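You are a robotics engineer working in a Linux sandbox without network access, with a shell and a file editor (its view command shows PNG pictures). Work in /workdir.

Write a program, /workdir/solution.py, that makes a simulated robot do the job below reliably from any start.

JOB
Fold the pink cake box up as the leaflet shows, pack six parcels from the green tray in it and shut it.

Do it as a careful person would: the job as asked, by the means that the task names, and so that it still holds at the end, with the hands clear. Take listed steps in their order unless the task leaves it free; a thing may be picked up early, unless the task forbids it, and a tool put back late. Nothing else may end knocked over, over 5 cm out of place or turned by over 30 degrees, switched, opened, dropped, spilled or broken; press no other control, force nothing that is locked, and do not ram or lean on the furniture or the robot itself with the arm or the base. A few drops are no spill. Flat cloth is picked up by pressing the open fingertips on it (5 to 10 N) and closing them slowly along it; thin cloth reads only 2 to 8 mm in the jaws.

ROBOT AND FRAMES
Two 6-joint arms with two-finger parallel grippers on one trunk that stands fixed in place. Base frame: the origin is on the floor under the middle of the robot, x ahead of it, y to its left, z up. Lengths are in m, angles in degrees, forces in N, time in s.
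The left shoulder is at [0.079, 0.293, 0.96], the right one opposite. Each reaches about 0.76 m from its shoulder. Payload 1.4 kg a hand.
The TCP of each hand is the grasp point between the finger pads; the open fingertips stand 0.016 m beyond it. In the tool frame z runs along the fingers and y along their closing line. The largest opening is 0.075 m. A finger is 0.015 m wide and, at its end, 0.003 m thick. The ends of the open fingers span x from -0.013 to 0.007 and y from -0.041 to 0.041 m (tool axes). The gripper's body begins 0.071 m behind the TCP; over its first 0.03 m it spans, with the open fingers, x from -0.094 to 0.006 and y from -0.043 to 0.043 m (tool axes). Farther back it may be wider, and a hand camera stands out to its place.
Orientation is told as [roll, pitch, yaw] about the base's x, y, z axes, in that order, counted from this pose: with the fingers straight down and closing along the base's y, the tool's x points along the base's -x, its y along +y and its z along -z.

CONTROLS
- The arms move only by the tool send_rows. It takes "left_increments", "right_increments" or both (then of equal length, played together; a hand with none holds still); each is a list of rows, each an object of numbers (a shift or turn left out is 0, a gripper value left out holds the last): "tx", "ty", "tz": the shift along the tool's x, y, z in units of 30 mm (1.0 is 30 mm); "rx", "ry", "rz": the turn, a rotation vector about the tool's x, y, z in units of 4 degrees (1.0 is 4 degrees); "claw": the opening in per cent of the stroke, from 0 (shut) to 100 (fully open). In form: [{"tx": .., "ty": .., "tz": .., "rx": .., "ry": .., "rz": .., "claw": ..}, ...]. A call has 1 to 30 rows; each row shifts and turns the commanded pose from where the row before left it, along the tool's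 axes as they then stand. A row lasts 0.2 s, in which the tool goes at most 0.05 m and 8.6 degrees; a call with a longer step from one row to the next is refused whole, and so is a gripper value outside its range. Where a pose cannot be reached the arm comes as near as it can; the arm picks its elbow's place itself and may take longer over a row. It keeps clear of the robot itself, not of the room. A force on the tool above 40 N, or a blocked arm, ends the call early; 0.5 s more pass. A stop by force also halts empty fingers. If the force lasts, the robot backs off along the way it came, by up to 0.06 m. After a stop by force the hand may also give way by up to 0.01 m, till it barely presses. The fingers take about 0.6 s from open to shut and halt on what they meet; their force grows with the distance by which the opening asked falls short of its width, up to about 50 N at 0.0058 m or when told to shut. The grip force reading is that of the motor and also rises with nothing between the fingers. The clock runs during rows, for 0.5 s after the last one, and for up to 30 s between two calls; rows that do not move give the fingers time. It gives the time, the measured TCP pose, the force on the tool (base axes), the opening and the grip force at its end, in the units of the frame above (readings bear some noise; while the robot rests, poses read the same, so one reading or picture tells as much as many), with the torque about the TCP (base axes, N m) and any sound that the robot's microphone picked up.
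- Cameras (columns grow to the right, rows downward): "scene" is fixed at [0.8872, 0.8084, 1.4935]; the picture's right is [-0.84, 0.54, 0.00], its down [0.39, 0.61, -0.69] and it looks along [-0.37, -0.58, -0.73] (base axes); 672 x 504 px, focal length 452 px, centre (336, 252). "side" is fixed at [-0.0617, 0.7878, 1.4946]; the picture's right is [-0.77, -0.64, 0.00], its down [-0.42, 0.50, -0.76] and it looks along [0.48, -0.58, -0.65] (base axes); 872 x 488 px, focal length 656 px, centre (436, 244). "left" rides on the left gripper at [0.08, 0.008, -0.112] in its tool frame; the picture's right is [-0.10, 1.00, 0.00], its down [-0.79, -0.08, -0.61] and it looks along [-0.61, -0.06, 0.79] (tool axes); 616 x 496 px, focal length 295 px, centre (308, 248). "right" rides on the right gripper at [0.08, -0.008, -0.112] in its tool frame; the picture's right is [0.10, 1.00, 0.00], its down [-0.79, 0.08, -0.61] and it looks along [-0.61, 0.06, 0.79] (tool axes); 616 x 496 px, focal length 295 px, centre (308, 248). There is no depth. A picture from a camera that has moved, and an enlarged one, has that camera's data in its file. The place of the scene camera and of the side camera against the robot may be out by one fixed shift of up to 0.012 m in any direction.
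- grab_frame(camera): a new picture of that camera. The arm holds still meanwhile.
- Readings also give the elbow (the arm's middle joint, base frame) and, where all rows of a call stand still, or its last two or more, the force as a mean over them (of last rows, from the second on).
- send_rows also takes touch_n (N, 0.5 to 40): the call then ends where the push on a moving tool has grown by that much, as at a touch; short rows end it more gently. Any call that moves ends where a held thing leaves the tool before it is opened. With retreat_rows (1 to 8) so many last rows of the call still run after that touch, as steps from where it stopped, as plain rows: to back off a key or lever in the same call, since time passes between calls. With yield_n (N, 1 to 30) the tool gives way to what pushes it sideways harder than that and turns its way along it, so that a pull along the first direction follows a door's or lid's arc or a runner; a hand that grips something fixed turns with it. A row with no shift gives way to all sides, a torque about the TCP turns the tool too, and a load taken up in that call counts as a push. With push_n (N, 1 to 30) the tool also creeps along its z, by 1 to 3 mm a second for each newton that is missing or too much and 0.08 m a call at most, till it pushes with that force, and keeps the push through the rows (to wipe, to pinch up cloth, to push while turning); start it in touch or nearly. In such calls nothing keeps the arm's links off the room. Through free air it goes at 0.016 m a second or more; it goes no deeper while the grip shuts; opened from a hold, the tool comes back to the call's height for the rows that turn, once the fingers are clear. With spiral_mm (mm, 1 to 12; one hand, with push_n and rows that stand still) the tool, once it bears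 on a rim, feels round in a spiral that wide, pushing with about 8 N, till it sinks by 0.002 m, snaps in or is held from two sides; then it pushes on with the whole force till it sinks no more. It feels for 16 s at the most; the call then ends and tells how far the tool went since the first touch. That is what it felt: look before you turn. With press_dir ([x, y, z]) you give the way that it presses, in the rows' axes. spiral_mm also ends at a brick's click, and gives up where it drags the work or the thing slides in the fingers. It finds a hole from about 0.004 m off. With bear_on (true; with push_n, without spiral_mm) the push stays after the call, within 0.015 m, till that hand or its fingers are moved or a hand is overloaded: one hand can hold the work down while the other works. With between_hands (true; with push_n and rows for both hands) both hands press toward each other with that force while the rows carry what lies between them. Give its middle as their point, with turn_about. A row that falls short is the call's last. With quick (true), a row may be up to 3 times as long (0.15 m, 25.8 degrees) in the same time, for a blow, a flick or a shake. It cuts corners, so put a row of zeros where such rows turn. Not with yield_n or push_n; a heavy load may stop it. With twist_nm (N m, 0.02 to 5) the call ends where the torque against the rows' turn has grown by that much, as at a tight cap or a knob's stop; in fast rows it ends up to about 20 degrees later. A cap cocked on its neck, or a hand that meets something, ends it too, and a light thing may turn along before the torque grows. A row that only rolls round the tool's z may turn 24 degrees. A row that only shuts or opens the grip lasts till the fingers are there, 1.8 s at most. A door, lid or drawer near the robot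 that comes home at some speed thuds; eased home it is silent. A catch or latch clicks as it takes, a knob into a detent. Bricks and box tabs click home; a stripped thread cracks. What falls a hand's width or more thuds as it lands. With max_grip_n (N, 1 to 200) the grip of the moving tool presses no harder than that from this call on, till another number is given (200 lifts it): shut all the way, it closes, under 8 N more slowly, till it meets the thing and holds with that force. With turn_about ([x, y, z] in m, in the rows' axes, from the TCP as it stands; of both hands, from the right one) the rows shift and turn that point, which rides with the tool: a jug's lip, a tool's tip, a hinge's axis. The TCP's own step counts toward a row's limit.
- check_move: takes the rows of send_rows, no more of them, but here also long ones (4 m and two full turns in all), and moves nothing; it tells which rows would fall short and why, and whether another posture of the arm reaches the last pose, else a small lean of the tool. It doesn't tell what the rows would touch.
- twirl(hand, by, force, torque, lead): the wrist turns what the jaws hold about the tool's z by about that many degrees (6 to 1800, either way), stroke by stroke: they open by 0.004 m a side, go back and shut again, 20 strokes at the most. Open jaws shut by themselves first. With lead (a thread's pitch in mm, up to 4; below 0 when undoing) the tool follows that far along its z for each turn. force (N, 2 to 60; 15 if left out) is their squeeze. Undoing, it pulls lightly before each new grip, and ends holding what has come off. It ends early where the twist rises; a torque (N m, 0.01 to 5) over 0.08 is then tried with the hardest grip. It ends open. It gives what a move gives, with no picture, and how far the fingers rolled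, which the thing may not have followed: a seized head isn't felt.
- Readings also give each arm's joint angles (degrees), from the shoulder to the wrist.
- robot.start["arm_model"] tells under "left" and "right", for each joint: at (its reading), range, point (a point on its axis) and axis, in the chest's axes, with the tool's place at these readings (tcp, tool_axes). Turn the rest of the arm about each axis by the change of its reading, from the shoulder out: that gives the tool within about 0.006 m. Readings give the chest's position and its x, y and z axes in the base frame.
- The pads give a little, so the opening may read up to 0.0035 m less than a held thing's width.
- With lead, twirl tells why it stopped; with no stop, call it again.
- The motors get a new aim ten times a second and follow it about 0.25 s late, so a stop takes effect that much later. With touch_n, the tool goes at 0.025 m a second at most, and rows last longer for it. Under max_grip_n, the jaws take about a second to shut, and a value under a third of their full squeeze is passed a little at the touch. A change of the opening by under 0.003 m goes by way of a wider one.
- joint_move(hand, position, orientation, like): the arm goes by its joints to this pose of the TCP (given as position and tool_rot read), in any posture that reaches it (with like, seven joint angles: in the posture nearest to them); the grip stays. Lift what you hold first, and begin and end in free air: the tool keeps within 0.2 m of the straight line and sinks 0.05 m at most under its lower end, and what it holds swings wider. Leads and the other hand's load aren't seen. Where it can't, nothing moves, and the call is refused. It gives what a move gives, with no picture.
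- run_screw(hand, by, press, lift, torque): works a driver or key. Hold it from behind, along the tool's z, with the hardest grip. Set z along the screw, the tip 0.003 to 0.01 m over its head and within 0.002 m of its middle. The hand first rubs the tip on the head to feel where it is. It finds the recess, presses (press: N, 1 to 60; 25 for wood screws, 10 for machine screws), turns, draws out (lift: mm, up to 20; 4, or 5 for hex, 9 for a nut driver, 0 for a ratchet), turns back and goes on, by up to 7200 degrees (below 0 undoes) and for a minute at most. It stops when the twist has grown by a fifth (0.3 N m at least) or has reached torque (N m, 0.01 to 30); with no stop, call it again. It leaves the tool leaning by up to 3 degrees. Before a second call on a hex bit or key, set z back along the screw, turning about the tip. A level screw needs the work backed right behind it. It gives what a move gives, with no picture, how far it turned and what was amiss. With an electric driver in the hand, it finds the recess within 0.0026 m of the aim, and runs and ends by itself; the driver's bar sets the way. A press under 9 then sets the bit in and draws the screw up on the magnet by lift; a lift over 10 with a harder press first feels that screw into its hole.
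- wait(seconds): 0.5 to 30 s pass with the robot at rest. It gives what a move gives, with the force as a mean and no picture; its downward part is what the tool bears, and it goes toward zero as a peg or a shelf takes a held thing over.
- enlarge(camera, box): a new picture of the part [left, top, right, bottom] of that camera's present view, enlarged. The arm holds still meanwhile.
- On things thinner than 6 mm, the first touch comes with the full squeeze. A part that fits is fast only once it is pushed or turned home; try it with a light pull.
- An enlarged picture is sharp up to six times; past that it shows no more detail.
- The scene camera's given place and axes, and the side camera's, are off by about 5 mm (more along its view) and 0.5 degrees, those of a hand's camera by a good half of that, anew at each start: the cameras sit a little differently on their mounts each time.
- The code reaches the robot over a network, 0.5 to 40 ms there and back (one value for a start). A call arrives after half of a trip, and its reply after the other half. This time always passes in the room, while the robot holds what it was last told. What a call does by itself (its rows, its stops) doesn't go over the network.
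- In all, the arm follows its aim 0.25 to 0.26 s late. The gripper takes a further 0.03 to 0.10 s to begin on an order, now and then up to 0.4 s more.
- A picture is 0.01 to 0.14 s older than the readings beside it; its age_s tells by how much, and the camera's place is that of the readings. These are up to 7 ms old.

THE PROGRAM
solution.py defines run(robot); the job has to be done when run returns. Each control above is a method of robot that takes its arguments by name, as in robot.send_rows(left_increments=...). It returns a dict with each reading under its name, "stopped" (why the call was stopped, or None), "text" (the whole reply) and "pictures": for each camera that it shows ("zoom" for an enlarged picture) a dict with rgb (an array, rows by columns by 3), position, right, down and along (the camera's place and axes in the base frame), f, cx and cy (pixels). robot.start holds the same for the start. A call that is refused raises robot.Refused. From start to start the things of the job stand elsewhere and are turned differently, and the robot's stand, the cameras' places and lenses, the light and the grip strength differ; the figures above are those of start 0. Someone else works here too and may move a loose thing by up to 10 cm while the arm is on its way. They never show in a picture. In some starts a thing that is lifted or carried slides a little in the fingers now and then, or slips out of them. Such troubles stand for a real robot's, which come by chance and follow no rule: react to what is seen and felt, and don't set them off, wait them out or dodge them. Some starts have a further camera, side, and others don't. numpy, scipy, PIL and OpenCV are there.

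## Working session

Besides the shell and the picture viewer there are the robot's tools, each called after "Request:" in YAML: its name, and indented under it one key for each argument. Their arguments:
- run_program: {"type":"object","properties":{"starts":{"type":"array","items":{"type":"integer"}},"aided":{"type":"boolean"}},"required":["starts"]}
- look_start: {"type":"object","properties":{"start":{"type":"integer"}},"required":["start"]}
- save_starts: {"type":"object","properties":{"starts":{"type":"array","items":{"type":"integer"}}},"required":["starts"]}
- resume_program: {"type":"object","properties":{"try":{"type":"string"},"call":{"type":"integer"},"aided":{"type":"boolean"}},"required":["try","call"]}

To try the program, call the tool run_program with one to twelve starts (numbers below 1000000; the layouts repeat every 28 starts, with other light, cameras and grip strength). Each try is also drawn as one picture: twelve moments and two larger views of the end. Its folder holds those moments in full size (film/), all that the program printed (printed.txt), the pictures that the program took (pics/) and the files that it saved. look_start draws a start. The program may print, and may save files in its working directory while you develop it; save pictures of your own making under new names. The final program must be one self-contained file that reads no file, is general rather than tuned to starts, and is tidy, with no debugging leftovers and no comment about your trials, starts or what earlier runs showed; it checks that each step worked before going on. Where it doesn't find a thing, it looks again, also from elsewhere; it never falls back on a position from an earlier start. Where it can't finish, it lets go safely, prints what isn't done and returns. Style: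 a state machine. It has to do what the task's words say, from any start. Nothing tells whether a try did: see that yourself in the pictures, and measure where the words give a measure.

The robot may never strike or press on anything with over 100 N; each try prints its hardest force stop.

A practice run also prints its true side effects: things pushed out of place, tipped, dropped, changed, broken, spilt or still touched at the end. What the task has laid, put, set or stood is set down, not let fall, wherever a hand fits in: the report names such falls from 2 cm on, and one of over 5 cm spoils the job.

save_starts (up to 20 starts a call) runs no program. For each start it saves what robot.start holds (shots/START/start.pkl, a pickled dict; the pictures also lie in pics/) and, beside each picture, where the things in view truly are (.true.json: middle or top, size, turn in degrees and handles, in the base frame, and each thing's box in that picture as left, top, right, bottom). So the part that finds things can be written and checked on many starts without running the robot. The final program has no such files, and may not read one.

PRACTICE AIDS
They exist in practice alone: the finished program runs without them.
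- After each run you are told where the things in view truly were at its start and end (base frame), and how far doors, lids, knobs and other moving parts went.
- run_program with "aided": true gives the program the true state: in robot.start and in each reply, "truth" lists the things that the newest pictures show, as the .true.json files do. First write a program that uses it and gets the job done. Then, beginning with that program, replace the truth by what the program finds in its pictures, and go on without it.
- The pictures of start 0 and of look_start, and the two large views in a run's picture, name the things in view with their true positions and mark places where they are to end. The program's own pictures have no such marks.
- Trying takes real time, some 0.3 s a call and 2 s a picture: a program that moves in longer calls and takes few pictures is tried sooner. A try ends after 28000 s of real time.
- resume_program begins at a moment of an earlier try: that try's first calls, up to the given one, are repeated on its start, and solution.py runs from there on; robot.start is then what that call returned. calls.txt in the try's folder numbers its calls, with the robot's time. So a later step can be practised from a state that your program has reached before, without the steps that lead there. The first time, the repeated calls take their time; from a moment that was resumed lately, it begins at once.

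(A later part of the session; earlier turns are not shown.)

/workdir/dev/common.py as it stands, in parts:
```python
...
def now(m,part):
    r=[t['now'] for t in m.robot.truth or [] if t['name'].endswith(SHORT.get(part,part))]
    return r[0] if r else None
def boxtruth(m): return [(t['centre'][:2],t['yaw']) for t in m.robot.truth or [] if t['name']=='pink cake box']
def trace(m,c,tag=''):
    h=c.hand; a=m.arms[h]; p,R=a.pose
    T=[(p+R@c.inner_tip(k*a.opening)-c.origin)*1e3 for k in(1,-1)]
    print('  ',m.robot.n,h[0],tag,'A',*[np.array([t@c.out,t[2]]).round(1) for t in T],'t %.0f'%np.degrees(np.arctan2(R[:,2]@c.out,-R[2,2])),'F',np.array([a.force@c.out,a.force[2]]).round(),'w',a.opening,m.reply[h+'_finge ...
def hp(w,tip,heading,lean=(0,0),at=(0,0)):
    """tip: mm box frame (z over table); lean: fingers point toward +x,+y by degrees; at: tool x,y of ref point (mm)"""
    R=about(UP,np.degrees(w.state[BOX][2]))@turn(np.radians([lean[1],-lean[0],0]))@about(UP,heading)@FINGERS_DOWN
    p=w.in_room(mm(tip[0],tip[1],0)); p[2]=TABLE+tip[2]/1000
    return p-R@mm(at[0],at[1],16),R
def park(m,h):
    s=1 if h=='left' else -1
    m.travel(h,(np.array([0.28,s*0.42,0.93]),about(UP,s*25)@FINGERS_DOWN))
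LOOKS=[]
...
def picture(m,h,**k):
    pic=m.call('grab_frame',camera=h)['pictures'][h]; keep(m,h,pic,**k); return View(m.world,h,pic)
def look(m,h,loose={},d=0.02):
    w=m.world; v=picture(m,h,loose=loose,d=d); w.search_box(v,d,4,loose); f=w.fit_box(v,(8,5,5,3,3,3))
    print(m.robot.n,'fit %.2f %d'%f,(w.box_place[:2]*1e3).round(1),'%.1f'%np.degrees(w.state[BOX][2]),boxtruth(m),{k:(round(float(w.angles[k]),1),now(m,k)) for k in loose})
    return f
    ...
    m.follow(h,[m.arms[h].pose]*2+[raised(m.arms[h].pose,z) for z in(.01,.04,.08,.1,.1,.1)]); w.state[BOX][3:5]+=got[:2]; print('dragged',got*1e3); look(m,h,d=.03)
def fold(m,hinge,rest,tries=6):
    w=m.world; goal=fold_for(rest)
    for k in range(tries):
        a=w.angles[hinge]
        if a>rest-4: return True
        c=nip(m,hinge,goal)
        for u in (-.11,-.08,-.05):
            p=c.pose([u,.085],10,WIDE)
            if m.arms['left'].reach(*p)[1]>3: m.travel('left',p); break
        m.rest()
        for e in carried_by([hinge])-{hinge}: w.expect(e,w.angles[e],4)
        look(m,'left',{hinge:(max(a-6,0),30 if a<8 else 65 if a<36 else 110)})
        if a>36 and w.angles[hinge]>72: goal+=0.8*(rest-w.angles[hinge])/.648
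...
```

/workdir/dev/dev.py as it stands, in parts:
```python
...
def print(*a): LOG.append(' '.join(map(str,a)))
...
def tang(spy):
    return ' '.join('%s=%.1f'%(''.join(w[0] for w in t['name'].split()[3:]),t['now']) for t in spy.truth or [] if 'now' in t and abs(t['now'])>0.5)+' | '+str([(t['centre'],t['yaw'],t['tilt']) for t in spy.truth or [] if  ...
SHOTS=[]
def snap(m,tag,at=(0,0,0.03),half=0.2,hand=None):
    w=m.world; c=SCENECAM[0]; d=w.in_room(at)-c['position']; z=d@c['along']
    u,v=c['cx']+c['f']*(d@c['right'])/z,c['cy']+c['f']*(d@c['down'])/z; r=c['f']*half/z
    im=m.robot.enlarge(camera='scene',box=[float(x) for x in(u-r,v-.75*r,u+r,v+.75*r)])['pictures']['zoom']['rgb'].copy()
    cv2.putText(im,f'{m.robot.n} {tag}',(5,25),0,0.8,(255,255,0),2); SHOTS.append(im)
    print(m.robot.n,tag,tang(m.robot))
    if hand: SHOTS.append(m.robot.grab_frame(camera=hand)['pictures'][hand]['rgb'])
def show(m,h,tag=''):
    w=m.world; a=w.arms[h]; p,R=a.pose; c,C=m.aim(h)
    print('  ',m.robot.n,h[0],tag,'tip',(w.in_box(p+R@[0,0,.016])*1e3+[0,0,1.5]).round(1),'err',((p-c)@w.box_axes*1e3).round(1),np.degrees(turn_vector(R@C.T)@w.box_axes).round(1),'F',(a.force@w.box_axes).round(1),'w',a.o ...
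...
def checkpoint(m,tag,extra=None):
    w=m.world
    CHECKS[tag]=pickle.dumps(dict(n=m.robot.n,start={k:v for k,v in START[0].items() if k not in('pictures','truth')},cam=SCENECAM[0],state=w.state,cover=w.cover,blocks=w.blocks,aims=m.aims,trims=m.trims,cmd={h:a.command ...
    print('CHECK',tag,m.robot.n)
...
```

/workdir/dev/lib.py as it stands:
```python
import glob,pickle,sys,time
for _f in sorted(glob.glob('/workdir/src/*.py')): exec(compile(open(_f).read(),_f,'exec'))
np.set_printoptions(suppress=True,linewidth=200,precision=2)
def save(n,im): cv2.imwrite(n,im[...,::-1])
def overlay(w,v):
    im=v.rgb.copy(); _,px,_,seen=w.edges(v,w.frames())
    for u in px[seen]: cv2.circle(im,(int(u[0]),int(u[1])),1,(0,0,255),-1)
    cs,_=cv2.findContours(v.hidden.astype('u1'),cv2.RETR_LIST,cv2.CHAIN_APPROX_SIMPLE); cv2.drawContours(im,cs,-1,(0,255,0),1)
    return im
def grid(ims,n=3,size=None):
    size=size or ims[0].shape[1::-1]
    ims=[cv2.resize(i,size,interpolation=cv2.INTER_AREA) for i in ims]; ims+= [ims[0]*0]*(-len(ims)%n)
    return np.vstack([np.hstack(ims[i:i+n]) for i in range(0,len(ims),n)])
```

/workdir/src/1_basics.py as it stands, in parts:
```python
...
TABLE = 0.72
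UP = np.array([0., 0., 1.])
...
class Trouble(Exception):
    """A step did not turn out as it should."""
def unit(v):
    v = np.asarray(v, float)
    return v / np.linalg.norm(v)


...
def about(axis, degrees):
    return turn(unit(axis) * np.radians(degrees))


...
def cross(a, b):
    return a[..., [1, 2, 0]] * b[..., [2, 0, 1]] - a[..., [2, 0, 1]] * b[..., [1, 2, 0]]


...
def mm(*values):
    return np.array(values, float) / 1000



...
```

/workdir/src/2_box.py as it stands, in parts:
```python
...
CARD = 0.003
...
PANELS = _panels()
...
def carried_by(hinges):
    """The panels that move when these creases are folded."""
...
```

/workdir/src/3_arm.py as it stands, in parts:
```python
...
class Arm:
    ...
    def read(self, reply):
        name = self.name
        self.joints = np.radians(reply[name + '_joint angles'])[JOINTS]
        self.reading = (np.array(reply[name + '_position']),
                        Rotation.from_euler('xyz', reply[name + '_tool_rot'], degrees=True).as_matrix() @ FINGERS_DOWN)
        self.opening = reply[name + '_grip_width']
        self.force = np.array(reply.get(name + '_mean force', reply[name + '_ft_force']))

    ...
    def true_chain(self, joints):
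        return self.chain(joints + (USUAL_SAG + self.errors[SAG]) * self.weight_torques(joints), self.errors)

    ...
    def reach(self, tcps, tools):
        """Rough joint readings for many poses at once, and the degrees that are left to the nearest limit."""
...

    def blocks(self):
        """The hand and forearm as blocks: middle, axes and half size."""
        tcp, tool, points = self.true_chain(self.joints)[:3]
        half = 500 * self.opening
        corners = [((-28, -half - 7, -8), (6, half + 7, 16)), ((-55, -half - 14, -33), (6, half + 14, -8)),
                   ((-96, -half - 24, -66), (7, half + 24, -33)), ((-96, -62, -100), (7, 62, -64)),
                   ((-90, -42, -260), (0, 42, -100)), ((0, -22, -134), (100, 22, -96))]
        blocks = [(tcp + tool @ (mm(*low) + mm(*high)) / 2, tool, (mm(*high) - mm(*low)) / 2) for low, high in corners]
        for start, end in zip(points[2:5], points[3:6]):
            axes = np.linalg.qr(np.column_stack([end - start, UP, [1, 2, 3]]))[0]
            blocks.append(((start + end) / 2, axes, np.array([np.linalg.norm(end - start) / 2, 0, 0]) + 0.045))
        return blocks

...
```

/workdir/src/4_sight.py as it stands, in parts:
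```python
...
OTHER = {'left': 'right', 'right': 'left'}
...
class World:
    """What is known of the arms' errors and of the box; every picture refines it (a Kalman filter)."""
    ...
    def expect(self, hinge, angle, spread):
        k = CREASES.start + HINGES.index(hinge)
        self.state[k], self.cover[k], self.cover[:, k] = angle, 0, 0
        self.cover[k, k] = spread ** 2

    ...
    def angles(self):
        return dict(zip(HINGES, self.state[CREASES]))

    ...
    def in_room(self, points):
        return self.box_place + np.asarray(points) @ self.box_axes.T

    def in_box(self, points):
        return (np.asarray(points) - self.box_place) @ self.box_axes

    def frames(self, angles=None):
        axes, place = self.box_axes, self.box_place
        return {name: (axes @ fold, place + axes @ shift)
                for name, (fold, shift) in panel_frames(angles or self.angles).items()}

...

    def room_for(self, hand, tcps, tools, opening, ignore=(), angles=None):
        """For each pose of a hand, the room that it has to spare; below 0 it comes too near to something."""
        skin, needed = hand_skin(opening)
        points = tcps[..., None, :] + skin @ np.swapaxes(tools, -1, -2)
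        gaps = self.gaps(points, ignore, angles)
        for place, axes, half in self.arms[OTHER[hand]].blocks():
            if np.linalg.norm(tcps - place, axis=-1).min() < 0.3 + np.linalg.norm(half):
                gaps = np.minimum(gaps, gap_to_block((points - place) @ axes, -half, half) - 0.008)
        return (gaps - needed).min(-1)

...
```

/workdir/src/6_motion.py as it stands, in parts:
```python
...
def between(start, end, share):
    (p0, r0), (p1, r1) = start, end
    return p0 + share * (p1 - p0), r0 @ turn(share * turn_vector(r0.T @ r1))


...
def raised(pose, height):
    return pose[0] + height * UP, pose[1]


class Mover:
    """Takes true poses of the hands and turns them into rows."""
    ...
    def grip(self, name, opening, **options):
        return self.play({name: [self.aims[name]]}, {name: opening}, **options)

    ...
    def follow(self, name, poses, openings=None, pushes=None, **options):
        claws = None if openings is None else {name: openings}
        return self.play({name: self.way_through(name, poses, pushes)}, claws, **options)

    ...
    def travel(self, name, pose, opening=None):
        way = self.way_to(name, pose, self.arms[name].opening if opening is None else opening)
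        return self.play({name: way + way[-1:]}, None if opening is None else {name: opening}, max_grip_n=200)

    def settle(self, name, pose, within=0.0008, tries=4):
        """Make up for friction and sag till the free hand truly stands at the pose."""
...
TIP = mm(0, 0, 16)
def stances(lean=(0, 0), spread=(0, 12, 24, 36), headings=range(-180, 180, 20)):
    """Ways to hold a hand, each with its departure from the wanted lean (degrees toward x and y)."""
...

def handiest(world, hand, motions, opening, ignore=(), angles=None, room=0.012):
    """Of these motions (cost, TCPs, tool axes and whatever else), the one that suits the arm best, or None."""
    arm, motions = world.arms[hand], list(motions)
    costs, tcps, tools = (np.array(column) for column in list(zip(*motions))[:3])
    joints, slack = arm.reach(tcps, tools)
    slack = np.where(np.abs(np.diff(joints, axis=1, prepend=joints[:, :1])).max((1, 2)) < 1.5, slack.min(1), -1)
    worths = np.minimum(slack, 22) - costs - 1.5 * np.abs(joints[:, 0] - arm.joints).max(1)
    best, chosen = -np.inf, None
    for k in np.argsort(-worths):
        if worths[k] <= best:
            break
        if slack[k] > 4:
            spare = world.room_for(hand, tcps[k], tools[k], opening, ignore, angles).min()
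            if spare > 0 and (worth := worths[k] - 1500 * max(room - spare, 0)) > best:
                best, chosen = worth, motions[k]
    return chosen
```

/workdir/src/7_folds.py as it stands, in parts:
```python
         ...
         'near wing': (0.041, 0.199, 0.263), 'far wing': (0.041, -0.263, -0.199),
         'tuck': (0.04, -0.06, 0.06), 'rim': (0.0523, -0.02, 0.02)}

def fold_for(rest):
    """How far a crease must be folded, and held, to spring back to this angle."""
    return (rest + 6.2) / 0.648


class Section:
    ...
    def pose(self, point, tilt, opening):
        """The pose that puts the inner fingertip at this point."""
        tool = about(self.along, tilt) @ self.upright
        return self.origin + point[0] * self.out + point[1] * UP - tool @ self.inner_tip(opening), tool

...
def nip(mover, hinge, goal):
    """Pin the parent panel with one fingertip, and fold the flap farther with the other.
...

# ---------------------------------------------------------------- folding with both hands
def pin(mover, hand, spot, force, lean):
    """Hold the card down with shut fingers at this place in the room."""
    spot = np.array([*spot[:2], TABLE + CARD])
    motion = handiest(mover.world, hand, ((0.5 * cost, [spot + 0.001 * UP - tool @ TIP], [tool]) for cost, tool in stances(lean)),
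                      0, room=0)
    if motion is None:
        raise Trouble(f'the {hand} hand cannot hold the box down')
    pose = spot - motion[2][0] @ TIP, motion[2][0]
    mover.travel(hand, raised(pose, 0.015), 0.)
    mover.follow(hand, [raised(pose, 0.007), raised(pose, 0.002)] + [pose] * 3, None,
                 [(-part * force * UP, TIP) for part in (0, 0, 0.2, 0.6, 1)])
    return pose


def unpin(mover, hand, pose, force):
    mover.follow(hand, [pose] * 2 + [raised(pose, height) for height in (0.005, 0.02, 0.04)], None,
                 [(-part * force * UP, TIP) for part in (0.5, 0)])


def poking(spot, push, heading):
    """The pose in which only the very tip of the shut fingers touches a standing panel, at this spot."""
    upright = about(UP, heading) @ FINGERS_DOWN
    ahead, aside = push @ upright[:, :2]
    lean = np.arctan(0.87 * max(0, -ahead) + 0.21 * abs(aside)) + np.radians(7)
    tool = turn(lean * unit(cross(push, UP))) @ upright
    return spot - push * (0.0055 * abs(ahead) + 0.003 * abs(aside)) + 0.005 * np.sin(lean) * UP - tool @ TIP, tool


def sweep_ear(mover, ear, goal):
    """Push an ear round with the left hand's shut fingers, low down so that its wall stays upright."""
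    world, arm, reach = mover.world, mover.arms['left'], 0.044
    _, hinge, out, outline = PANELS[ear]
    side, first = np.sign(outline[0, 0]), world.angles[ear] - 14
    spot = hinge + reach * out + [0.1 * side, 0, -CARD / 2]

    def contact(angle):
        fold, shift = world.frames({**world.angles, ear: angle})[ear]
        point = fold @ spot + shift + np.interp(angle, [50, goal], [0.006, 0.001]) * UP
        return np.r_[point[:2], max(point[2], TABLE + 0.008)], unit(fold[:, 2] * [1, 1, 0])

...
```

```bash
cd /workdir; python3 - <<'E'
import re
p='src/3_arm.py'; s=open(p).read()
s=s.replace('''    def blocks(self):
        """The hand and forearm as blocks: middle, axes and half size."""
        tcp, tool, points = self.true_chain(self.joints)[:3]
        half = 500 * self.opening
''','''    def blocks(self, joints=None, opening=None):
        """The hand and forearm as blocks: middle, axes and half size."""
        tcp, tool, points = self.true_chain(self.joints if joints is None else joints)[:3]
        half = 500 * (self.opening if opening is None else opening)
''')
open(p,'w').write(s)
p='src/4_sight.py'; s=open(p).read()
s=s.replace('''    def room_for(self, hand, tcps, tools, opening, ignore=(), angles=None):
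        """For each pose of a hand, the room that it has to spare; below 0 it comes too near to something."""
''','''    def room_for(self, hand, tcps, tools, opening, ignore=(), angles=None, other=None):
        """For each pose of a hand, the room that it has to spare; below 0 it comes too near to something.

        The other arm counts where it stands, unless blocks are given in its stead.
        """
''')
s=s.replace("for place, axes, half in self.arms[OTHER[hand]].blocks():\n            if np.linalg","for place, axes, half in self.arms[OTHER[hand]].blocks() if other is None else other:\n            if np.linalg")
open(p,'w').write(s)
p='src/6_motion.py'; s=open(p).read()
s=s.replace("def handiest(world, hand, motions, opening, ignore=(), angles=None, room=0.012):","def handiest(world, hand, motions, opening, room=0.012, **scene):")
s=s.replace("opening, ignore, angles).min()\n            if spare","opening, **scene).min()\n            if spare")
open(p,'w').write(s)
p='src/7_folds.py'; s=open(p).read()
s=s[:s.index('# ---------------------------------------------------------------- folding with both hands')]
s+='''# ---------------------------------------------------------------- folding with both hands
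def plan_pin(world, hand, spots, other):
    """The pose in which the shut fingers best hold the card down at one of these spots of the box."""
    away = unit(world.box_place - world.arms[hand].points[0])[:2]
    motions = []
    for spot in spots:
        point = np.r_[world.in_room(spot)[:2], TABLE + CARD]
        motions += [(0.3 * cost, [point + 0.002 * UP - tool @ TIP], [tool])
                    for cost, tool in stances(25 * away, (0, 12, 24), range(-180, 180, 30))]
    motion = handiest(world, hand, motions, 0, 0.002, other=other)
    return motion and (motion[1][0] - 0.002 * UP, motion[2][0])


def pin(mover, hand, pose, force):
    mover.travel(hand, raised(pose, 0.015), 0.)
    mover.follow(hand, [raised(pose, 0.007), raised(pose, 0.002)] + [pose] * 3, None,
                 [(-part * force * UP, TIP) for part in (0, 0, 0.2, 0.6, 1)])


def unpin(mover, hand, pose, force):
    mover.follow(hand, [pose] * 2 + [raised(pose, height) for height in (0.005, 0.02, 0.04)], None,
                 [(-part * force * UP, TIP) for part in (0.5, 0)])


def ear_grip(world, ear, angle, flip, pitch):
    """The pose in which the jaws hold the upper edge of an ear of an upright wall."""
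    wall, hinge, out, outline = PANELS[ear]
    fold, shift = world.frames({wall: 90, ear: angle})[ear]
    along = unit((fold @ out) * [1, 1, 0])
    tool = about(cross(along, UP), pitch) @ np.column_stack([flip * along, flip * cross(along, UP), -UP])
    return fold @ (hinge + 0.04 * out + [0.12 * np.sign(outline[0, 0]), 0, 0]) + shift - tool @ TIP, tool


def plan_ear(world, ear, start, goal):
    """The grip that turns an ear the farthest: its flip and pitch, and the angle that it gets to."""
    for end in np.arange(goal, start + 60, -12):
        motions = []
        for flip, pitch in product((1, -1), (0, 10, -10, 20, -20)):
            tcps, tools = map(np.array, zip(*(ear_grip(world, ear, a, flip, pitch) for a in np.linspace(start, end, 7))))
            motions.append((0.3 * abs(pitch), tcps, tools, flip, pitch, end))
        motion = handiest(world, 'left', motions, 0.004, 0, ignore=[ear, PANELS[ear][0]], other=[])
        if motion:
            return motion[3:]
    return None


def turn_ear(mover, ear):
    """Pinch an ear and turn it about its crease, past the right angle and back; the other hand holds the box."""
    world, arm, start = mover.world, mover.arms['left'], mover.world.angles[ear]
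    plan = plan_ear(world, ear, start, 154)
    if plan is None:
        raise Trouble(f'the {ear} is out of reach')
    flip, pitch, end = plan
    rest = min(88, 0.565 * (end - 13.5) + 8)
    out, back = ([ear_grip(world, ear, angle, flip, pitch) for angle in np.linspace(a, b, int(abs(b - a) / 8) + 2)]
                 for a, b in ((start, end), (end, rest)))
    swept = [block for pose in out[::3] + out[-1:] for block in arm.blocks(arm.reach(*pose)[0], 0.03)]
    anchor = plan_pin(world, 'right', [mm(x, y, 0) for x in (-50, 0, 50) for y in (-168, -112)], swept)
    if anchor is None:
        raise Trouble('the right hand cannot hold the box down')
    print(ear, plan, world.in_box(anchor[0]).round(3), anchor[1][:, 2].round(2))
    mover.travel('left', raised(out[0], 0.04), 0.032)
    pin(mover, 'right', anchor, 18)
    mover.settle('left', raised(out[0], 0.035), 0.002, 2)
    mover.follow('left', [raised(out[0], height) for height in (0.022, 0.01, 0, 0)])
    mover.grip('left', 0.)
    show(mover, 'left', 'shut'); print(now(mover, ear), now(mover, PANELS[ear][0]))
    mover.follow('left', out + out[-1:] * 12)
    show(mover, 'left', 'over'); print(now(mover, ear), now(mover, PANELS[ear][0]))
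    mover.follow('left', back + back[-1:])
    show(mover, 'left', 'back'); print(now(mover, ear), now(mover, PANELS[ear][0]))
    mover.follow('left', back[-1:] * 3 + [raised(back[-1], height) for height in (0.01, 0.03, 0.05)], 0.024)
    unpin(mover, 'right', anchor, 18)
    world.expect(ear, rest, 4)
'''
open(p,'w').write(s)
E
cat > dev/e12.py <<'E'
def experiment(m,extra):
    w=m.world
    for ear in ('far back ear','near back ear','near front ear','far front ear'):
        w.expect(ear,-3,3)
    for ear in ('far back ear','near back ear','near front ear','far front ear'):
        while w.angles[ear]<80:
            t0=time.process_time(); turn_ear(m,ear); print('=>',now(m,ear),now(m,PANELS[ear][0]),boxtruth(m),m.reply['time'],'cpu %.1f'%(time.process_time()-t0))
            park(m,'right')
        snap(m,ear)
    for tip,hd in (((0,0,120),0),((0,-60,90),-90),((0,60,90),70),((-60,0,90),0)):
        try: m.travel('left',hp(w,tip,hd))
        except Trouble as e: print(e); continue
        m.rest(); SHOTS.append(picture(m,'left').rgb); print(tang(m.robot))
    checkpoint(m,'ears'); snap(m,'ears')
E
sed -i '1i import time' dev/common.py; ./b e12 029_start18 far
```

```text
resume call 136
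```

Request:
resume_program:
  try: "029_start18"
  call: 136
  aided: true

```text
start 18: the program ran to its end; ended at 332 s after 26 calls; force stops 0; side effects: none; picture: runs/036_start18/film.png
truly, at the start (base frame, m): pink cake box middle [0.433, 0.112, 0.721], turned 5.0 degrees; parcel middle [0.474, -0.32, 0.733], turned 89.0 degrees; pink cake box inside top [0.433, 0.114, 0.723], turned 5.0 degrees; parcel middle [0.481, -0.227, 0.733], turned 82.0 degrees; parcel middle [0.396, -0.315, 0.733], turned 84.0 degrees; parcel middle [0.403, -0.221, 0.733], turned 91.0 degrees; parcel middle [0.318, -0.309, 0.733], turned 88.0 degrees; parcel middle [0.325, -0.215, 0.733], turned 83.0 degrees; pink cake box left front ear middle [0.324, -0.01, 0.721], turned to -0.0 degrees (shut 90.0, open 0.0); pink cake box left side middle [0.315, 0.102, 0.721], turned to 0.0 degrees (shut 90.0, open 0.0); pink cake box front wall middle [0.443, 0.001, 0.721], turned to -0.0 degrees (shut 90.0, open 0.0); pink cake box wall top middle [0.445, -0.026, 0.721], turned to -0.0 degrees (shut 90.0, open 0.0); pink cake box inner wall middle [0.448, -0.054, 0.721], turned to -0.0 degrees (shut 90.0, open 0.0); pink cake box left back ear middle [0.305, 0.212, 0.721], turned to 0.0 degrees (shut 90.0, open 0.0); green tray middle [0.399, -0.268, 0.726], turned 86.0 degrees; pink cake box back wall middle [0.424, 0.223, 0.721], turned to -0.0 degrees (shut 90.0, open 0.0)
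truly, at the end (base frame, m): pink cake box middle [0.401, 0.155, 0.722], turned 2.0 degrees; parcel middle [0.474, -0.32, 0.733], turned 89.0 degrees; pink cake box inside top [0.401, 0.157, 0.723], turned 2.0 degrees; parcel middle [0.481, -0.227, 0.733], turned 82.0 degrees; parcel middle [0.396, -0.315, 0.733], turned 84.0 degrees; parcel middle [0.403, -0.221, 0.733], turned 91.0 degrees; parcel middle [0.318, -0.309, 0.733], turned 88.0 degrees; parcel middle [0.325, -0.215, 0.733], turned 83.0 degrees; pink cake box left back ear middle [0.329, 0.238, 0.749], turned to 86.6 degrees (shut 90.0, open 0.0); pink cake box back wall middle [0.398, 0.266, 0.722], turned to 0.1 degrees (shut 90.0, open 0.0); pink cake box left side middle [0.304, 0.152, 0.746], turned to 83.8 degrees (shut 90.0, open 0.0); pink cake box right back ear middle [0.468, 0.242, 0.748], turned to 86.6 degrees (shut 90.0, open 0.0); pink cake box lid middle [0.394, 0.372, 0.722], turned to -0.0 degrees (shut 90.0, open 0.0); pink cake box left lid wing middle [0.285, 0.372, 0.722], turned to 0.0 degrees (shut 90.0, open 0.0); pink cake box right side middle [0.498, 0.158, 0.746], turned to 84.8 degrees (shut 90.0, open 0.0); pink cake box left front ear middle [0.308, 0.04, 0.746], turned to 0.5 degrees (shut 90.0, open 0.0)
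truly, parts that move: pink cake box left front ear turns from 90 (shut) to 0 (open) degrees: -0 at the start, -0 to 0.5 on the way, 0.5 at the end; pink cake box left side turns from 90 (shut) to 0 (open) degrees: 0 at the start, 0 to 91.2 on the way, 83.8 at the end; pink cake box front wall turns from 90 (shut) to 0 (open) degrees: -0 at the start, -0.3 to 0.3 on the way, -0.3 at the end; pink cake box wall top turns from 90 (shut) to 0 (open) degrees: -0 at the start, -0.4 to -0 on the way, -0.2 at the end; pink cake box inner wall turns from 90 (shut) to 0 (open) degrees: -0 at the start, -0.1 to 0.4 on the way, 0.4 at the end; pink cake box left back ear turns from 90 (shut) to 0 (open) degrees: 0 at the start, -3.4 to 153.5 on the way, 86.6 at the end; pink cake box back wall turns from 90 (shut) to 0 (open) degrees: -0 at the start, -0.2 to 0.1 on the way, 0.1 at the end; pink cake box right side turns from 90 (shut) to 0 (open) degrees: 84.6 at the start, 84.6 to 90.4 on the way, 84.8 at the end
```

```bash
cd /workdir; ./p
```

```text
/workdir/runs/036_start18
far back ear (1, 0, np.float64(154.0)) [ 0.05 -0.17  0.02] [ 0.24  0.32 -0.92]
   142 l shut tip [ 95.8 121.8  31.1] err [-0.8 -1.5  4.2] [0.5 0.1 0.4] F [-1.1  1.2  1.9] w 0.002 51.6
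-2.5 89.6
   144 l over tip [75.1 44.4 30.6] err [-1.8 -2.8  3.7] [-0.   0.4 -0.4] F [-0.5  1.5  5.6] w 0.0023 51.8
153.7 90.4
   145 l back tip [52.8 82.4 30.5] err [-1.8 -2.7  3.6] [0.2 0.2 0.9] F [-3.7  0.6  4.2] w 0.002 52.3
88.6 90.3
=> 86.6 84.9 [([0.401, 0.155], 2.0)] 297.3 cpu 0.5
149 far back ear rbe=86.6 rs=84.9 lbe=0.6 ls=82.8 rfe=-5.9 | [([0.401, 0.155, 0.722], 2.0, 0)]
near back ear (-1, 0, np.float64(154.0)) [ 0.05 -0.17  0.02] [ 0.24  0.32 -0.92]
   155 l shut tip [-96.7 122.5  28.6] err [ 0.1 -0.6  1.6] [-0.1  0.4  0.5] F [-1.4 -0.8  0.9] w 0.002 51.7
-3.4 90.3
   157 l over tip [-76.1  48.3  28.3] err [0.9 0.9 1.4] [0.5 0.1 0.3] F [2.6 2.1 4.7] w 0.0023 51.4
153.5 91.1
   158 l back tip [-54.2  85.5  28.1] err [0.4 0.5 1.1] [-0.2  0.2 -0.6] F [ 4.4 -0.7  5.2] w 0.002 52.0
87.9 90.3
=> 86.6 83.8 [([0.401, 0.155], 2.0)] 328.2 cpu 0.5
162 near back ear lbe=86.6 ls=83.8 rbe=86.6 rs=84.8 | [([0.401, 0.155, 0.722], 2.0, 0)]
    try: experiment(m,extra)
  File "solution.py", line 1239, in experiment
    t0=time.process_time(); turn_ear(m,ear); print('=>',now(m,ear),now(m,PANELS[ear][0]),boxtruth(m),m.reply['time'],'cpu %.1f'%(time.process_time()-t
  File "solution.py", line 1107, in turn_ear
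    raise Trouble('the right hand cannot hold the box down')
<run_path>.Trouble: the right hand cannot hold the box down
```

```bash
cd /workdir
cat >> dev/lib.py <<'E'
class Fake:
    def __init__(s,start): s.start=start
def load(run,tag):
    d=pickle.loads(pickle.load(open(glob.glob(f'/workdir/runs/{run}*/checks.pkl')[0],'rb'))[tag])
    w=World(d['start']); w.state[:]=d['state']; w.cover=d['cover']; w.blocks=d.get('blocks',{}); m=Mover(Fake(d['start']),w); m.aims=d['aims']; m.trims=d['trims']; m.reply=d['reply']
    for h,a in w.arms.items(): a.read(d['reply']); a.command=d['cmd'][h]
    return m,w
E
cat > /tmp/t6.py <<'E'
exec(open('/workdir/dev/lib.py').read())
m,w=load('029','far'); arm=w.arms['left']; R=w.arms['right']
for ear in ('near front ear','far front ear'):
  print(ear,plan_ear(w,ear,-3,154))
  for flip in (1,-1):
    out=[ear_grip(w,ear,a,flip,0) for a in np.linspace(-3,154,8)]
    j,s=arm.reach(*map(np.array,zip(*out))); print(flip,s.round())
    swept=[b for q in j for b in arm.blocks(q,0.03)]
    for spot in [mm(x,y,0) for x in(-80,0,80) for y in (-180,)]:
        point=np.r_[w.in_room(spot)[:2],TABLE+CARD+.002]; best=[]
        for lx,ly in product((-20,0,20,40),(0,20,40,55)):
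            T=np.array([t for c,t in stances((lx,ly),(0,),range(-180,180,20))]); P=point-T@TIP
            sl=R.reach(P,T)[1]; ok=sl>4
            if ok.any():
                r=w.room_for('right',P[ok],T[ok],0,other=swept); r0=w.room_for('right',P[ok],T[ok],0,other=[])
                if r.max()>0: best.append((lx,ly,int((r>0).sum())))
        print('  ',spot*1e3,best)
E
python3 /tmp/t6.py
```

```text
near front ear (-1, 0, np.int64(154))
1 [-13. -35. -58. -43. -21.   2.  24.  47.]
   [ -80. -180.    0.] []
   [   0. -180.    0.] [(-20, 40, 1)]
   [  80. -180.    0.] [(0, 20, 3), (0, 40, 1), (20, 40, 1)]
-1 [50. 48. 47. 47. 50. 53. 46. 24.]
   [ -80. -180.    0.] []
   [   0. -180.    0.] []
   [  80. -180.    0.] [(0, 40, 1)]
far front ear None
1 [-3. 20. 33. 32. 32. 32. 32. 32.]
   [ -80. -180.    0.] [(0, 0, 1), (0, 20, 6), (0, 40, 1), (20, 0, 4), (20, 20, 8), (20, 40, 2), (40, 20, 1)]
   [   0. -180.    0.] [(20, 40, 1), (40, 20, 1)]
   [  80. -180.    0.] []
-1 [ -8.  26.  24.   1. -25. -51. -46. -19.]
   [ -80. -180.    0.] [(0, 20, 4), (20, 0, 2), (20, 20, 6), (20, 40, 2), (40, 20, 1)]
   [   0. -180.    0.] []
   [  80. -180.    0.] []
```

```bash
cd /workdir; python3 - <<'E'
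p='src/7_folds.py'; s=open(p).read()
s=s.replace('''def plan_pin(world, hand, spots, other):''','''def lowest_tip(tool):
    """The corner of the shut fingertips that comes down first."""
    return mm(*(np.clip(-tool[2, :2] * 12, -1, 1) * [5.5, 2.5]), 16)


def plan_pin(world, hand, spots, other):''')
s=s.replace('''[point + 0.002 * UP - tool @ TIP], [tool])
                    for cost, tool in stances(25 * away, (0, 12, 24), range(-180, 180, 30))]
    motion = handiest(world, hand, motions, 0, 0.002, other=other)
    return motion and (motion[1][0] - 0.002 * UP, motion[2][0])''','''[point + 0.004 * UP - tool @ lowest_tip(tool)], [tool])
                    for cost, tool in stances(25 * away, (0, 14, 28), range(-180, 180, 30))]
    motion = handiest(world, hand, motions, 0, 0.003, other=other)
    return motion and (motion[1][0] - 0.004 * UP, motion[2][0])''')
s=s.replace("[(-part * force * UP, TIP) for part in","[(-part * force * UP, lowest_tip(pose[1])) for part in")
s=s.replace("for x in (-50, 0, 50) for y in (-168, -112)]","for x in (-75, 0, 75) for y in (-178,)]")
s=s.replace("anchor, 18)","anchor, 14)")
open(p,'w').write(s)
E
cat > /tmp/t6.py <<'E'
exec(open('/workdir/dev/lib.py').read())
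m,w=load('029','far'); arm=w.arms['left']; R=w.arms['right']
for ear in ('near front ear','far front ear'):
  print(ear,plan_ear(w,ear,-3,154))
  for flip in (1,-1):
    out=[ear_grip(w,ear,a,flip,0) for a in np.linspace(-3,154,8)]
    j,s=arm.reach(*map(np.array,zip(*out))); print(flip,s.round())
    swept=[b for q in j for b in arm.blocks(q,0.03)]
    for spot in [mm(x,y,0) for x in(-75,0,75) for y in (-178,)]:
        t0=time.time(); a=plan_pin(w,'right',[spot],swept); print(spot,a and a[1][:,2],time.time()-t0)
E
python3 /tmp/t6.py
```

```text
near front ear (-1, 0, np.int64(154))
1 [-13. -35. -58. -43. -21.   2.  24.  47.]
[-0.07 -0.18  0.  ] None 1.0575006008148193
[ 0.   -0.18  0.  ] [ 0.22  0.72 -0.66] 0.8984148502349854
[ 0.07 -0.18  0.  ] [ 0.07  0.48 -0.87] 0.0679774284362793
-1 [50. 48. 47. 47. 50. 53. 46. 24.]
[-0.07 -0.18  0.  ] None 1.0810530185699463
[ 0.   -0.18  0.  ] None 1.026305913925171
[ 0.07 -0.18  0.  ] [ 0.07  0.48 -0.87] 0.06615114212036133
far front ear None
1 [-3. 20. 33. 32. 32. 32. 32. 32.]
[-0.07 -0.18  0.  ] [ 0.24  0.32 -0.92] 0.02927374839782715
[ 0.   -0.18  0.  ] [ 0.66  0.3  -0.69] 0.8317470550537109
[ 0.07 -0.18  0.  ] None 0.92399001121521
-1 [ -8.  26.  24.   1. -25. -51. -46. -19.]
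[-0.07 -0.18  0.  ] [ 0.24  0.32 -0.92] 0.05094623565673828
[ 0.   -0.18  0.  ] None 1.0054528713226318
[ 0.07 -0.18  0.  ] None 0.8999824523925781
```

```bash
cd /workdir; python3 - <<'E'
p='src/7_folds.py'; s=open(p).read()
a=s.index('def ear_grip'); 
s=s[:a]+'''def ear_grip(world, ear, angle, flip, pitch, lead=0):
    """The pose in which the jaws hold the upper edge of an ear of an upright wall, or stand askew by a lead."""
    wall, hinge, out, outline = PANELS[ear]
    fold, shift = world.frames({wall: 90, ear: angle})[ear]
    along = unit((world.frames({wall: 90, ear: angle + lead})[ear][0] @ out) * [1, 1, 0])
    tool = about(cross(along, UP), pitch) @ np.column_stack([flip * along, flip * cross(along, UP), -UP])
    return fold @ (hinge + 0.04 * out + [0.12 * np.sign(outline[0, 0]), 0, 0]) + shift - tool @ TIP, tool


def plan_ear(world, ear, start, goal):
    """The grip that turns an ear the farthest: its flip, pitch and lead, and the angle that it gets to."""
    for end in np.arange(goal, start + 60, -12):
        motions = []
        for flip, pitch, lead in product((1, -1), (0, 10, -10, 20, -20), (0, 12, 24)):
            poses = [ear_grip(world, ear, angle, flip, pitch) for angle in np.linspace(start + lead, end, 6)]
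            tcps, tools = map(np.array, zip(ear_grip(world, ear, start, flip, pitch, lead), *poses))
            motions.append((0.3 * abs(pitch) + 0.5 * lead, tcps, tools, flip, pitch, lead, end))
        motion = handiest(world, 'left', motions, 0.004, 0, ignore=[ear, PANELS[ear][0]], other=[])
        if motion:
            return motion[3:]
    return None


def turn_ear(mover, ear):
    """Pinch an ear and turn it about its crease, past the right angle and back; the other hand holds the box."""
    world, arm, start = mover.world, mover.arms['left'], mover.world.angles[ear]
    plan = plan_ear(world, ear, start, 154)
    if plan is None:
        raise Trouble(f'the {ear} is out of reach')
    flip, pitch, lead, end = plan
    rest = min(89, 0.565 * (end - 13.5) + 10)
    out, back = ([ear_grip(world, ear, angle, flip, pitch) for angle in np.linspace(a, b, int(abs(b - a) / 8) + 2)]
                 for a, b in ((start + lead, end), (end, rest)))
    first = ear_grip(world, ear, start, flip, pitch, lead)
    swept = [block for pose in out[::3] + out[-1:] for block in arm.blocks(arm.reach(*pose)[0], 0.03)]
    anchor = plan_pin(world, 'right', [mm(x, -178, 0) for x in (-75, 0, 75)], swept)
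    if anchor is None:
        raise Trouble('the right hand cannot hold the box down')
    print(ear, plan, world.in_box(anchor[0]).round(3), anchor[1][:, 2].round(2))
    mover.travel('left', raised(first, 0.04), 0.032 + lead / 2000)
    pin(mover, 'right', anchor, 14)
    mover.settle('left', raised(first, 0.035), 0.002, 2)
    mover.follow('left', [raised(first, height) for height in (0.022, 0.01, 0, 0)])
    mover.follow('left', [between(first, out[0], share) for share in (0.3, 0.6, 1, 1)], 0.)
    show(mover, 'left', 'shut'); print(now(mover, ear), now(mover, PANELS[ear][0]))
    mover.follow('left', out + out[-1:] * 12 + back + back[-1:])
    show(mover, 'left', 'back'); print(now(mover, ear), now(mover, PANELS[ear][0]))
    mover.follow('left', back[-1:] * 3 + [raised(back[-1], height) for height in (0.01, 0.03, 0.05)], 0.024)
    unpin(mover, 'right', anchor, 14)
    world.expect(ear, rest - 2, 4)
'''
open(p,'w').write(s)
E
cat > dev/e12.py <<'E'
def experiment(m,extra):
    w=m.world
    for ear in ('far back ear','near back ear','near front ear','far front ear'):
        w.expect(ear,-3,3)
    for ear in ('near front ear','far front ear','far back ear','near back ear'):
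        while w.angles[ear]<80:
            t0=time.process_time(); turn_ear(m,ear); print('=>',now(m,ear),now(m,PANELS[ear][0]),boxtruth(m),m.reply['time'],'cpu %.1f'%(time.process_time()-t0))
            park(m,'right')
    for tip,hd in (((0,0,120),0),((0,-60,90),-90),((0,60,90),70),((-60,0,90),0)):
        try: m.travel('left',hp(w,tip,hd))
        except Trouble as e: print(e); continue
        m.rest(); SHOTS.append(picture(m,'left').rgb); print(tang(m.robot))
    checkpoint(m,'ears'); snap(m,'ears')
E
./b e12 029_start18 far
```

```text
resume call 136
```

Request:
resume_program:
  try: "029_start18"
  call: 136
  aided: true

```text
start 18: the program ran to its end; ended at 417 s after 58 calls; force stops 0; side effects: none; picture: runs/037_start18/film.png
truly, at the start (base frame, m): pink cake box middle [0.433, 0.112, 0.721], turned 5.0 degrees; parcel middle [0.474, -0.32, 0.733], turned 89.0 degrees; pink cake box inside top [0.433, 0.114, 0.723], turned 5.0 degrees; parcel middle [0.481, -0.227, 0.733], turned 82.0 degrees; parcel middle [0.396, -0.315, 0.733], turned 84.0 degrees; parcel middle [0.403, -0.221, 0.733], turned 91.0 degrees; parcel middle [0.318, -0.309, 0.733], turned 88.0 degrees; parcel middle [0.325, -0.215, 0.733], turned 83.0 degrees; pink cake box left front ear middle [0.324, -0.01, 0.721], turned to -0.0 degrees (shut 90.0, open 0.0); pink cake box left side middle [0.315, 0.102, 0.721], turned to 0.0 degrees (shut 90.0, open 0.0); pink cake box front wall middle [0.443, 0.001, 0.721], turned to -0.0 degrees (shut 90.0, open 0.0); pink cake box wall top middle [0.445, -0.026, 0.721], turned to -0.0 degrees (shut 90.0, open 0.0); pink cake box inner wall middle [0.448, -0.054, 0.721], turned to -0.0 degrees (shut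 90.0, open 0.0); pink cake box left back ear middle [0.305, 0.212, 0.721], turned to 0.0 degrees (shut 90.0, open 0.0); green tray middle [0.399, -0.268, 0.726], turned 86.0 degrees; pink cake box back wall middle [0.424, 0.223, 0.721], turned to -0.0 degrees (shut 90.0, open 0.0)
truly, at the end (base frame, m): pink cake box middle [0.403, 0.154, 0.722], turned 2.0 degrees; parcel middle [0.474, -0.32, 0.733], turned 89.0 degrees; pink cake box inside top [0.403, 0.156, 0.723], turned 2.0 degrees; parcel middle [0.481, -0.227, 0.733], turned 82.0 degrees; parcel middle [0.396, -0.315, 0.733], turned 84.0 degrees; parcel middle [0.403, -0.221, 0.733], turned 91.0 degrees; parcel middle [0.318, -0.309, 0.733], turned 88.0 degrees; parcel middle [0.325, -0.215, 0.733], turned 83.0 degrees; pink cake box left side middle [0.306, 0.15, 0.746], turned to 84.1 degrees (shut 90.0, open 0.0); pink cake box left front ear middle [0.339, 0.066, 0.75], turned to 85.3 degrees (shut 90.0, open 0.0); pink cake box left back ear middle [0.33, 0.237, 0.749], turned to 85.6 degrees (shut 90.0, open 0.0); pink cake box front wall middle [0.408, 0.043, 0.722], turned to -1.0 degrees (shut 90.0, open 0.0); pink cake box back wall middle [0.399, 0.265, 0.721], turned to 0.2 degrees (shut 90.0, open 0.0); pink cake box right front ear middle [0.475, 0.069, 0.749], turned to 80.7 degrees (shut 90.0, open 0.0); pink cake box right back ear middle [0.469, 0.243, 0.748], turned to 84.6 degrees (shut 90.0, open 0.0); pink cake box right side middle [0.5, 0.158, 0.746], turned to 85.0 degrees (shut 90.0, open 0.0)
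truly, parts that move: pink cake box left front ear turns from 90 (shut) to 0 (open) degrees: -0 at the start, -2.9 to 153.6 on the way, 85.3 at the end; pink cake box left side turns from 90 (shut) to 0 (open) degrees: 0 at the start, 0 to 90.7 on the way, 84.1 at the end; pink cake box front wall turns from 90 (shut) to 0 (open) degrees: -0 at the start, -1.5 to 0.8 on the way, -1 at the end; pink cake box wall top turns from 90 (shut) to 0 (open) degrees: -0 at the start, -0.2 to 0.4 on the way, 0.2 at the end; pink cake box inner wall turns from 90 (shut) to 0 (open) degrees: -0 at the start, -0.1 to 0.8 on the way, 0.6 at the end; pink cake box left back ear turns from 90 (shut) to 0 (open) degrees: 0 at the start, -3.2 to 153.4 on the way, 85.6 at the end; pink cake box back wall turns from 90 (shut) to 0 (open) degrees: -0 at the start, -0 to 0.4 on the way, 0.2 at the end; pink cake box right side turns from 90 (shut) to 0 (open) degrees: 84.6 at the start, 84.6 to 90.8 on the way, 85 at the end
```

```bash
cd /workdir; ./p
```

```text
/workdir/runs/037_start18
near front ear (-1, 0, 0, np.float64(154.0)) [ 0.08 -0.18  0.02] [ 0.07  0.48 -0.87]
   142 l shut tip [ -97.1 -123.8   29.1] err [-0.5 -0.8  2.2] [ 0.5  0.  -0.1] F [ 1.1 -1.4  2.1] w 0.002 52.3
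-2.9 90.2
   144 l back tip [-55.6 -84.7  28.6] err [-1.1 -0.9  1.6] [ 0.4 -0.1  0.9] F [-2.1  2.4  2.4] w 0.002 51.4
89.8 89.6
=> 85.5 83.9 [([0.4, 0.154], 2.0)] 300.9 cpu 0.8
far front ear (1, 0, 24, np.float64(154.0)) [-0.07 -0.18  0.02] [ 0.24  0.32 -0.92]
   153 l shut tip [  82.5 -120.2   26. ] err [ 2.1  0.3 -0.9] [ 0.5 -0.9 -0.1] F [ 6.  -3.2  0.4] w 0.002 51.9
21.1 90.4
   155 l back tip [ 58.2 -84.8  27.7] err [ 3.4 -0.9  0.8] [-0.1 -0.9 -0.6] F [-0.9  0.8  0.5] w 0.002 52.2
88.8 89.2
=> 80.7 84.9 [([0.406, 0.154], 1.0)] 333.0 cpu 0.6
far back ear (1, 0, 0, np.float64(154.0)) [ 0.08 -0.18  0.02] [ 0.24  0.32 -0.92]
   165 l shut tip [ 99.9 122.1  27.7] err [ 3.2 -1.1  0.8] [ 0.3 -0.3  0.7] F [-1.3  0.9  2.1] w 0.002 51.7
-1.5 90.5
   167 l back tip [56.4 80.1 27.7] err [ 1.9 -3.8  0.8] [0.1 0.1 1. ] F [-1.6  0.5  0.8] w 0.002 52.1
90.6 90.4
=> 84.6 85.1 [([0.405, 0.154], 2.0)] 364.1 cpu 0.4
near back ear (-1, 0, 0, np.float64(154.0)) [ 0.08 -0.18  0.02] [ 0.24  0.32 -0.92]
   176 l shut tip [-94.3 122.4  27.7] err [ 2.3 -0.7  0.8] [-0.2 -0.2  0.6] F [ 0.8 -0.5  2.1] w 0.002 52.4
-3.2 89.8
   178 l back tip [-53.   83.4  27.5] err [ 1.6 -0.4  0.5] [-0.3  0.1 -0.4] F [ 2.3 -0.2  4.8] w 0.002 52.4
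89.7 90.4
=> 85.6 84.1 [([0.403, 0.154], 2.0)] 395.1 cpu 0.4
rs=85.0 ls=84.1 rfe=80.7 rbe=84.6 lfe=85.3 lbe=85.6 fw=-1.0 | [([0.403, 0.154, 0.722], 2.0, 0)]
lfe=85.3 rfe=80.7 fw=-1.0 ls=84.1 rs=85.0 iw=0.6 lbe=85.6 | [([0.403, 0.154, 0.722], 2.0, 0)]
lbe=85.6 rbe=84.6 ls=84.1 rs=85.0 lfe=85.3 rfe=80.7 | [([0.403, 0.154, 0.722], 2.0, 0)]
ls=84.1 lfe=85.3 lbe=85.6 fw=-1.0 rfe=80.7 rbe=84.6 rs=85.0 | [([0.403, 0.154, 0.722], 2.0, 0)]
CHECK ears 193
194 ears ls=84.1 lfe=85.3 lbe=85.6 fw=-1.0 rfe=80.7 rbe=84.6 rs=85.0 | [([0.403, 0.154, 0.722], 2.0, 0)]
```

```bash
cd /workdir
sed -i "s/'rim': (0.0523, -0.02, 0.02)}/'rim': (0.0523, -0.03, 0.03), 'front': (0.0535, -0.03, 0.03)}/; s/plan_ear(world, ear, start, 154)/plan_ear(world, ear, start, 157)/; s/out\[-1:\] \* 12 + back/out[-1:] * 18 + back/" src/7_folds.py
python3 - <<'E'
p='/workdir/dev/common.py'; s=open(p).read()
s=s[:s.index('def fold(m,hinge')]+'''def look_at(m,c,a):
    for u in ((-.14,-.12,-.1,-.08) if a<8 else (-.01,0.01,-.03) if a<36 else (-.07,-.05,-.09)):
        p=c.pose([u,.085],10,0)
        if m.arms['left'].reach(*p)[1]>3: m.travel('left',p,0.); break
    m.rest()
def fold(m,hinge,rest,tries=6):
    w=m.world; goal=fold_for(rest)
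    for k in range(tries):
        a=w.angles[hinge]
        if a>rest-4: return True
        c=nip(m,hinge,goal)
        look_at(m,c,a)
        for e in carried_by([hinge])-{hinge}: w.expect(e,w.angles[e],4)
        look(m,'left',{hinge:(max(a-6,0),30 if a<8 else 65 if a<36 else 110)}); SHOTS.append(LOOKS[-1]['pic']['rgb'])
        if a>36 and w.angles[hinge]>72: goal+=0.8*(rest-w.angles[hinge])/.648
'''
open(p,'w').write(s)
E
cat > dev/e13.py <<'E'
def experiment(m,extra):
    w=m.world
    m.travel('left',hp(w,(0,-60,100),-90),0.); m.rest(); look(m,'left')
    for k in range(3):
        a=w.angles['rim']
        c=nip(m,'rim',fold_for(92)); look_at(m,c,a); w.expect('inner',w.angles['inner'],8)
        look(m,'left',{'rim':(max(a-6,0),30 if a<8 else 65 if a<36 else 110)}); SHOTS.append(LOOKS[-1]['pic']['rgb']); print(w.angles['inner'],tang(m.robot)); snap(m,'rim',(0,-.12,.03),.13)
        checkpoint(m,'rim%d'%k)
E
sed -i "s/'=',now(m,c.hinge))/'=',now(m,c.hinge),*([now(m,k) for k in ('inner','front','rim')] if c.hinge in('rim','front') else []))/" dev/common.py
./b e13 037_start18 ears
```

```text
resume call 193
```

Request:
resume_program:
  try: "037_start18"
  call: 193
  aided: true

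```text
start 18: the program ran to its end; ended at 476 s after 38 calls; force stops 0; side effects: none; picture: runs/038_start18/film.png
truly, at the start (base frame, m): pink cake box middle [0.433, 0.112, 0.721], turned 5.0 degrees; parcel middle [0.474, -0.32, 0.733], turned 89.0 degrees; pink cake box inside top [0.433, 0.114, 0.723], turned 5.0 degrees; parcel middle [0.481, -0.227, 0.733], turned 82.0 degrees; parcel middle [0.396, -0.315, 0.733], turned 84.0 degrees; parcel middle [0.403, -0.221, 0.733], turned 91.0 degrees; parcel middle [0.318, -0.309, 0.733], turned 88.0 degrees; parcel middle [0.325, -0.215, 0.733], turned 83.0 degrees; pink cake box left front ear middle [0.324, -0.01, 0.721], turned to -0.0 degrees (shut 90.0, open 0.0); pink cake box left side middle [0.315, 0.102, 0.721], turned to 0.0 degrees (shut 90.0, open 0.0); pink cake box front wall middle [0.443, 0.001, 0.721], turned to -0.0 degrees (shut 90.0, open 0.0); pink cake box wall top middle [0.445, -0.026, 0.721], turned to -0.0 degrees (shut 90.0, open 0.0); pink cake box inner wall middle [0.448, -0.054, 0.721], turned to -0.0 degrees (shut 90.0, open 0.0); pink cake box left back ear middle [0.305, 0.212, 0.721], turned to 0.0 degrees (shut 90.0, open 0.0); green tray middle [0.399, -0.268, 0.726], turned 86.0 degrees; pink cake box back wall middle [0.424, 0.223, 0.721], turned to -0.0 degrees (shut 90.0, open 0.0)
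truly, at the end (base frame, m): pink cake box middle [0.404, 0.154, 0.722], turned 3.0 degrees; parcel middle [0.474, -0.32, 0.733], turned 89.0 degrees; pink cake box inside top [0.404, 0.156, 0.723], turned 3.0 degrees; parcel middle [0.481, -0.227, 0.733], turned 82.0 degrees; parcel middle [0.396, -0.315, 0.733], turned 84.0 degrees; parcel middle [0.403, -0.221, 0.733], turned 91.0 degrees; parcel middle [0.318, -0.309, 0.733], turned 88.0 degrees; parcel middle [0.325, -0.215, 0.733], turned 83.0 degrees; pink cake box inner wall middle [0.411, 0.001, 0.743], turned to 59.4 degrees (shut 90.0, open 0.0); pink cake box left front ear middle [0.34, 0.065, 0.749], turned to 85.0 degrees (shut 90.0, open 0.0); pink cake box front wall middle [0.409, 0.043, 0.722], turned to -0.0 degrees (shut 90.0, open 0.0); pink cake box wall top middle [0.411, 0.015, 0.722], turned to 3.6 degrees (shut 90.0, open 0.0); pink cake box right front ear middle [0.476, 0.069, 0.748], turned to 80.4 degrees (shut 90.0, open 0.0); pink cake box left side middle [0.307, 0.15, 0.746], turned to 84.0 degrees (shut 90.0, open 0.0); pink cake box right side middle [0.501, 0.159, 0.746], turned to 85.0 degrees (shut 90.0, open 0.0); pink cake box left back ear middle [0.331, 0.236, 0.749], turned to 85.1 degrees (shut 90.0, open 0.0)
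truly, parts that move: pink cake box left front ear turns from 90 (shut) to 0 (open) degrees: -0 at the start, -2.9 to 153.6 on the way, 85 at the end; pink cake box left side turns from 90 (shut) to 0 (open) degrees: 0 at the start, 0 to 90.7 on the way, 84 at the end; pink cake box front wall turns from 90 (shut) to 0 (open) degrees: -0 at the start, -1.5 to 0.8 on the way, -0 at the end; pink cake box wall top turns from 90 (shut) to 0 (open) degrees: -0 at the start, -0.2 to 13.9 on the way, 3.6 at the end; pink cake box inner wall turns from 90 (shut) to 0 (open) degrees: -0 at the start, -0.1 to 106.9 on the way, 59.4 at the end; pink cake box left back ear turns from 90 (shut) to 0 (open) degrees: 0 at the start, -3.2 to 153.4 on the way, 85.1 at the end; pink cake box back wall turns from 90 (shut) to 0 (open) degrees: -0 at the start, -0 to 0.4 on the way, -0 at the end; pink cake box right side turns from 90 (shut) to 0 (open) degrees: 84.6 at the start, 84.6 to 90.8 on the way, 85 at the end
```

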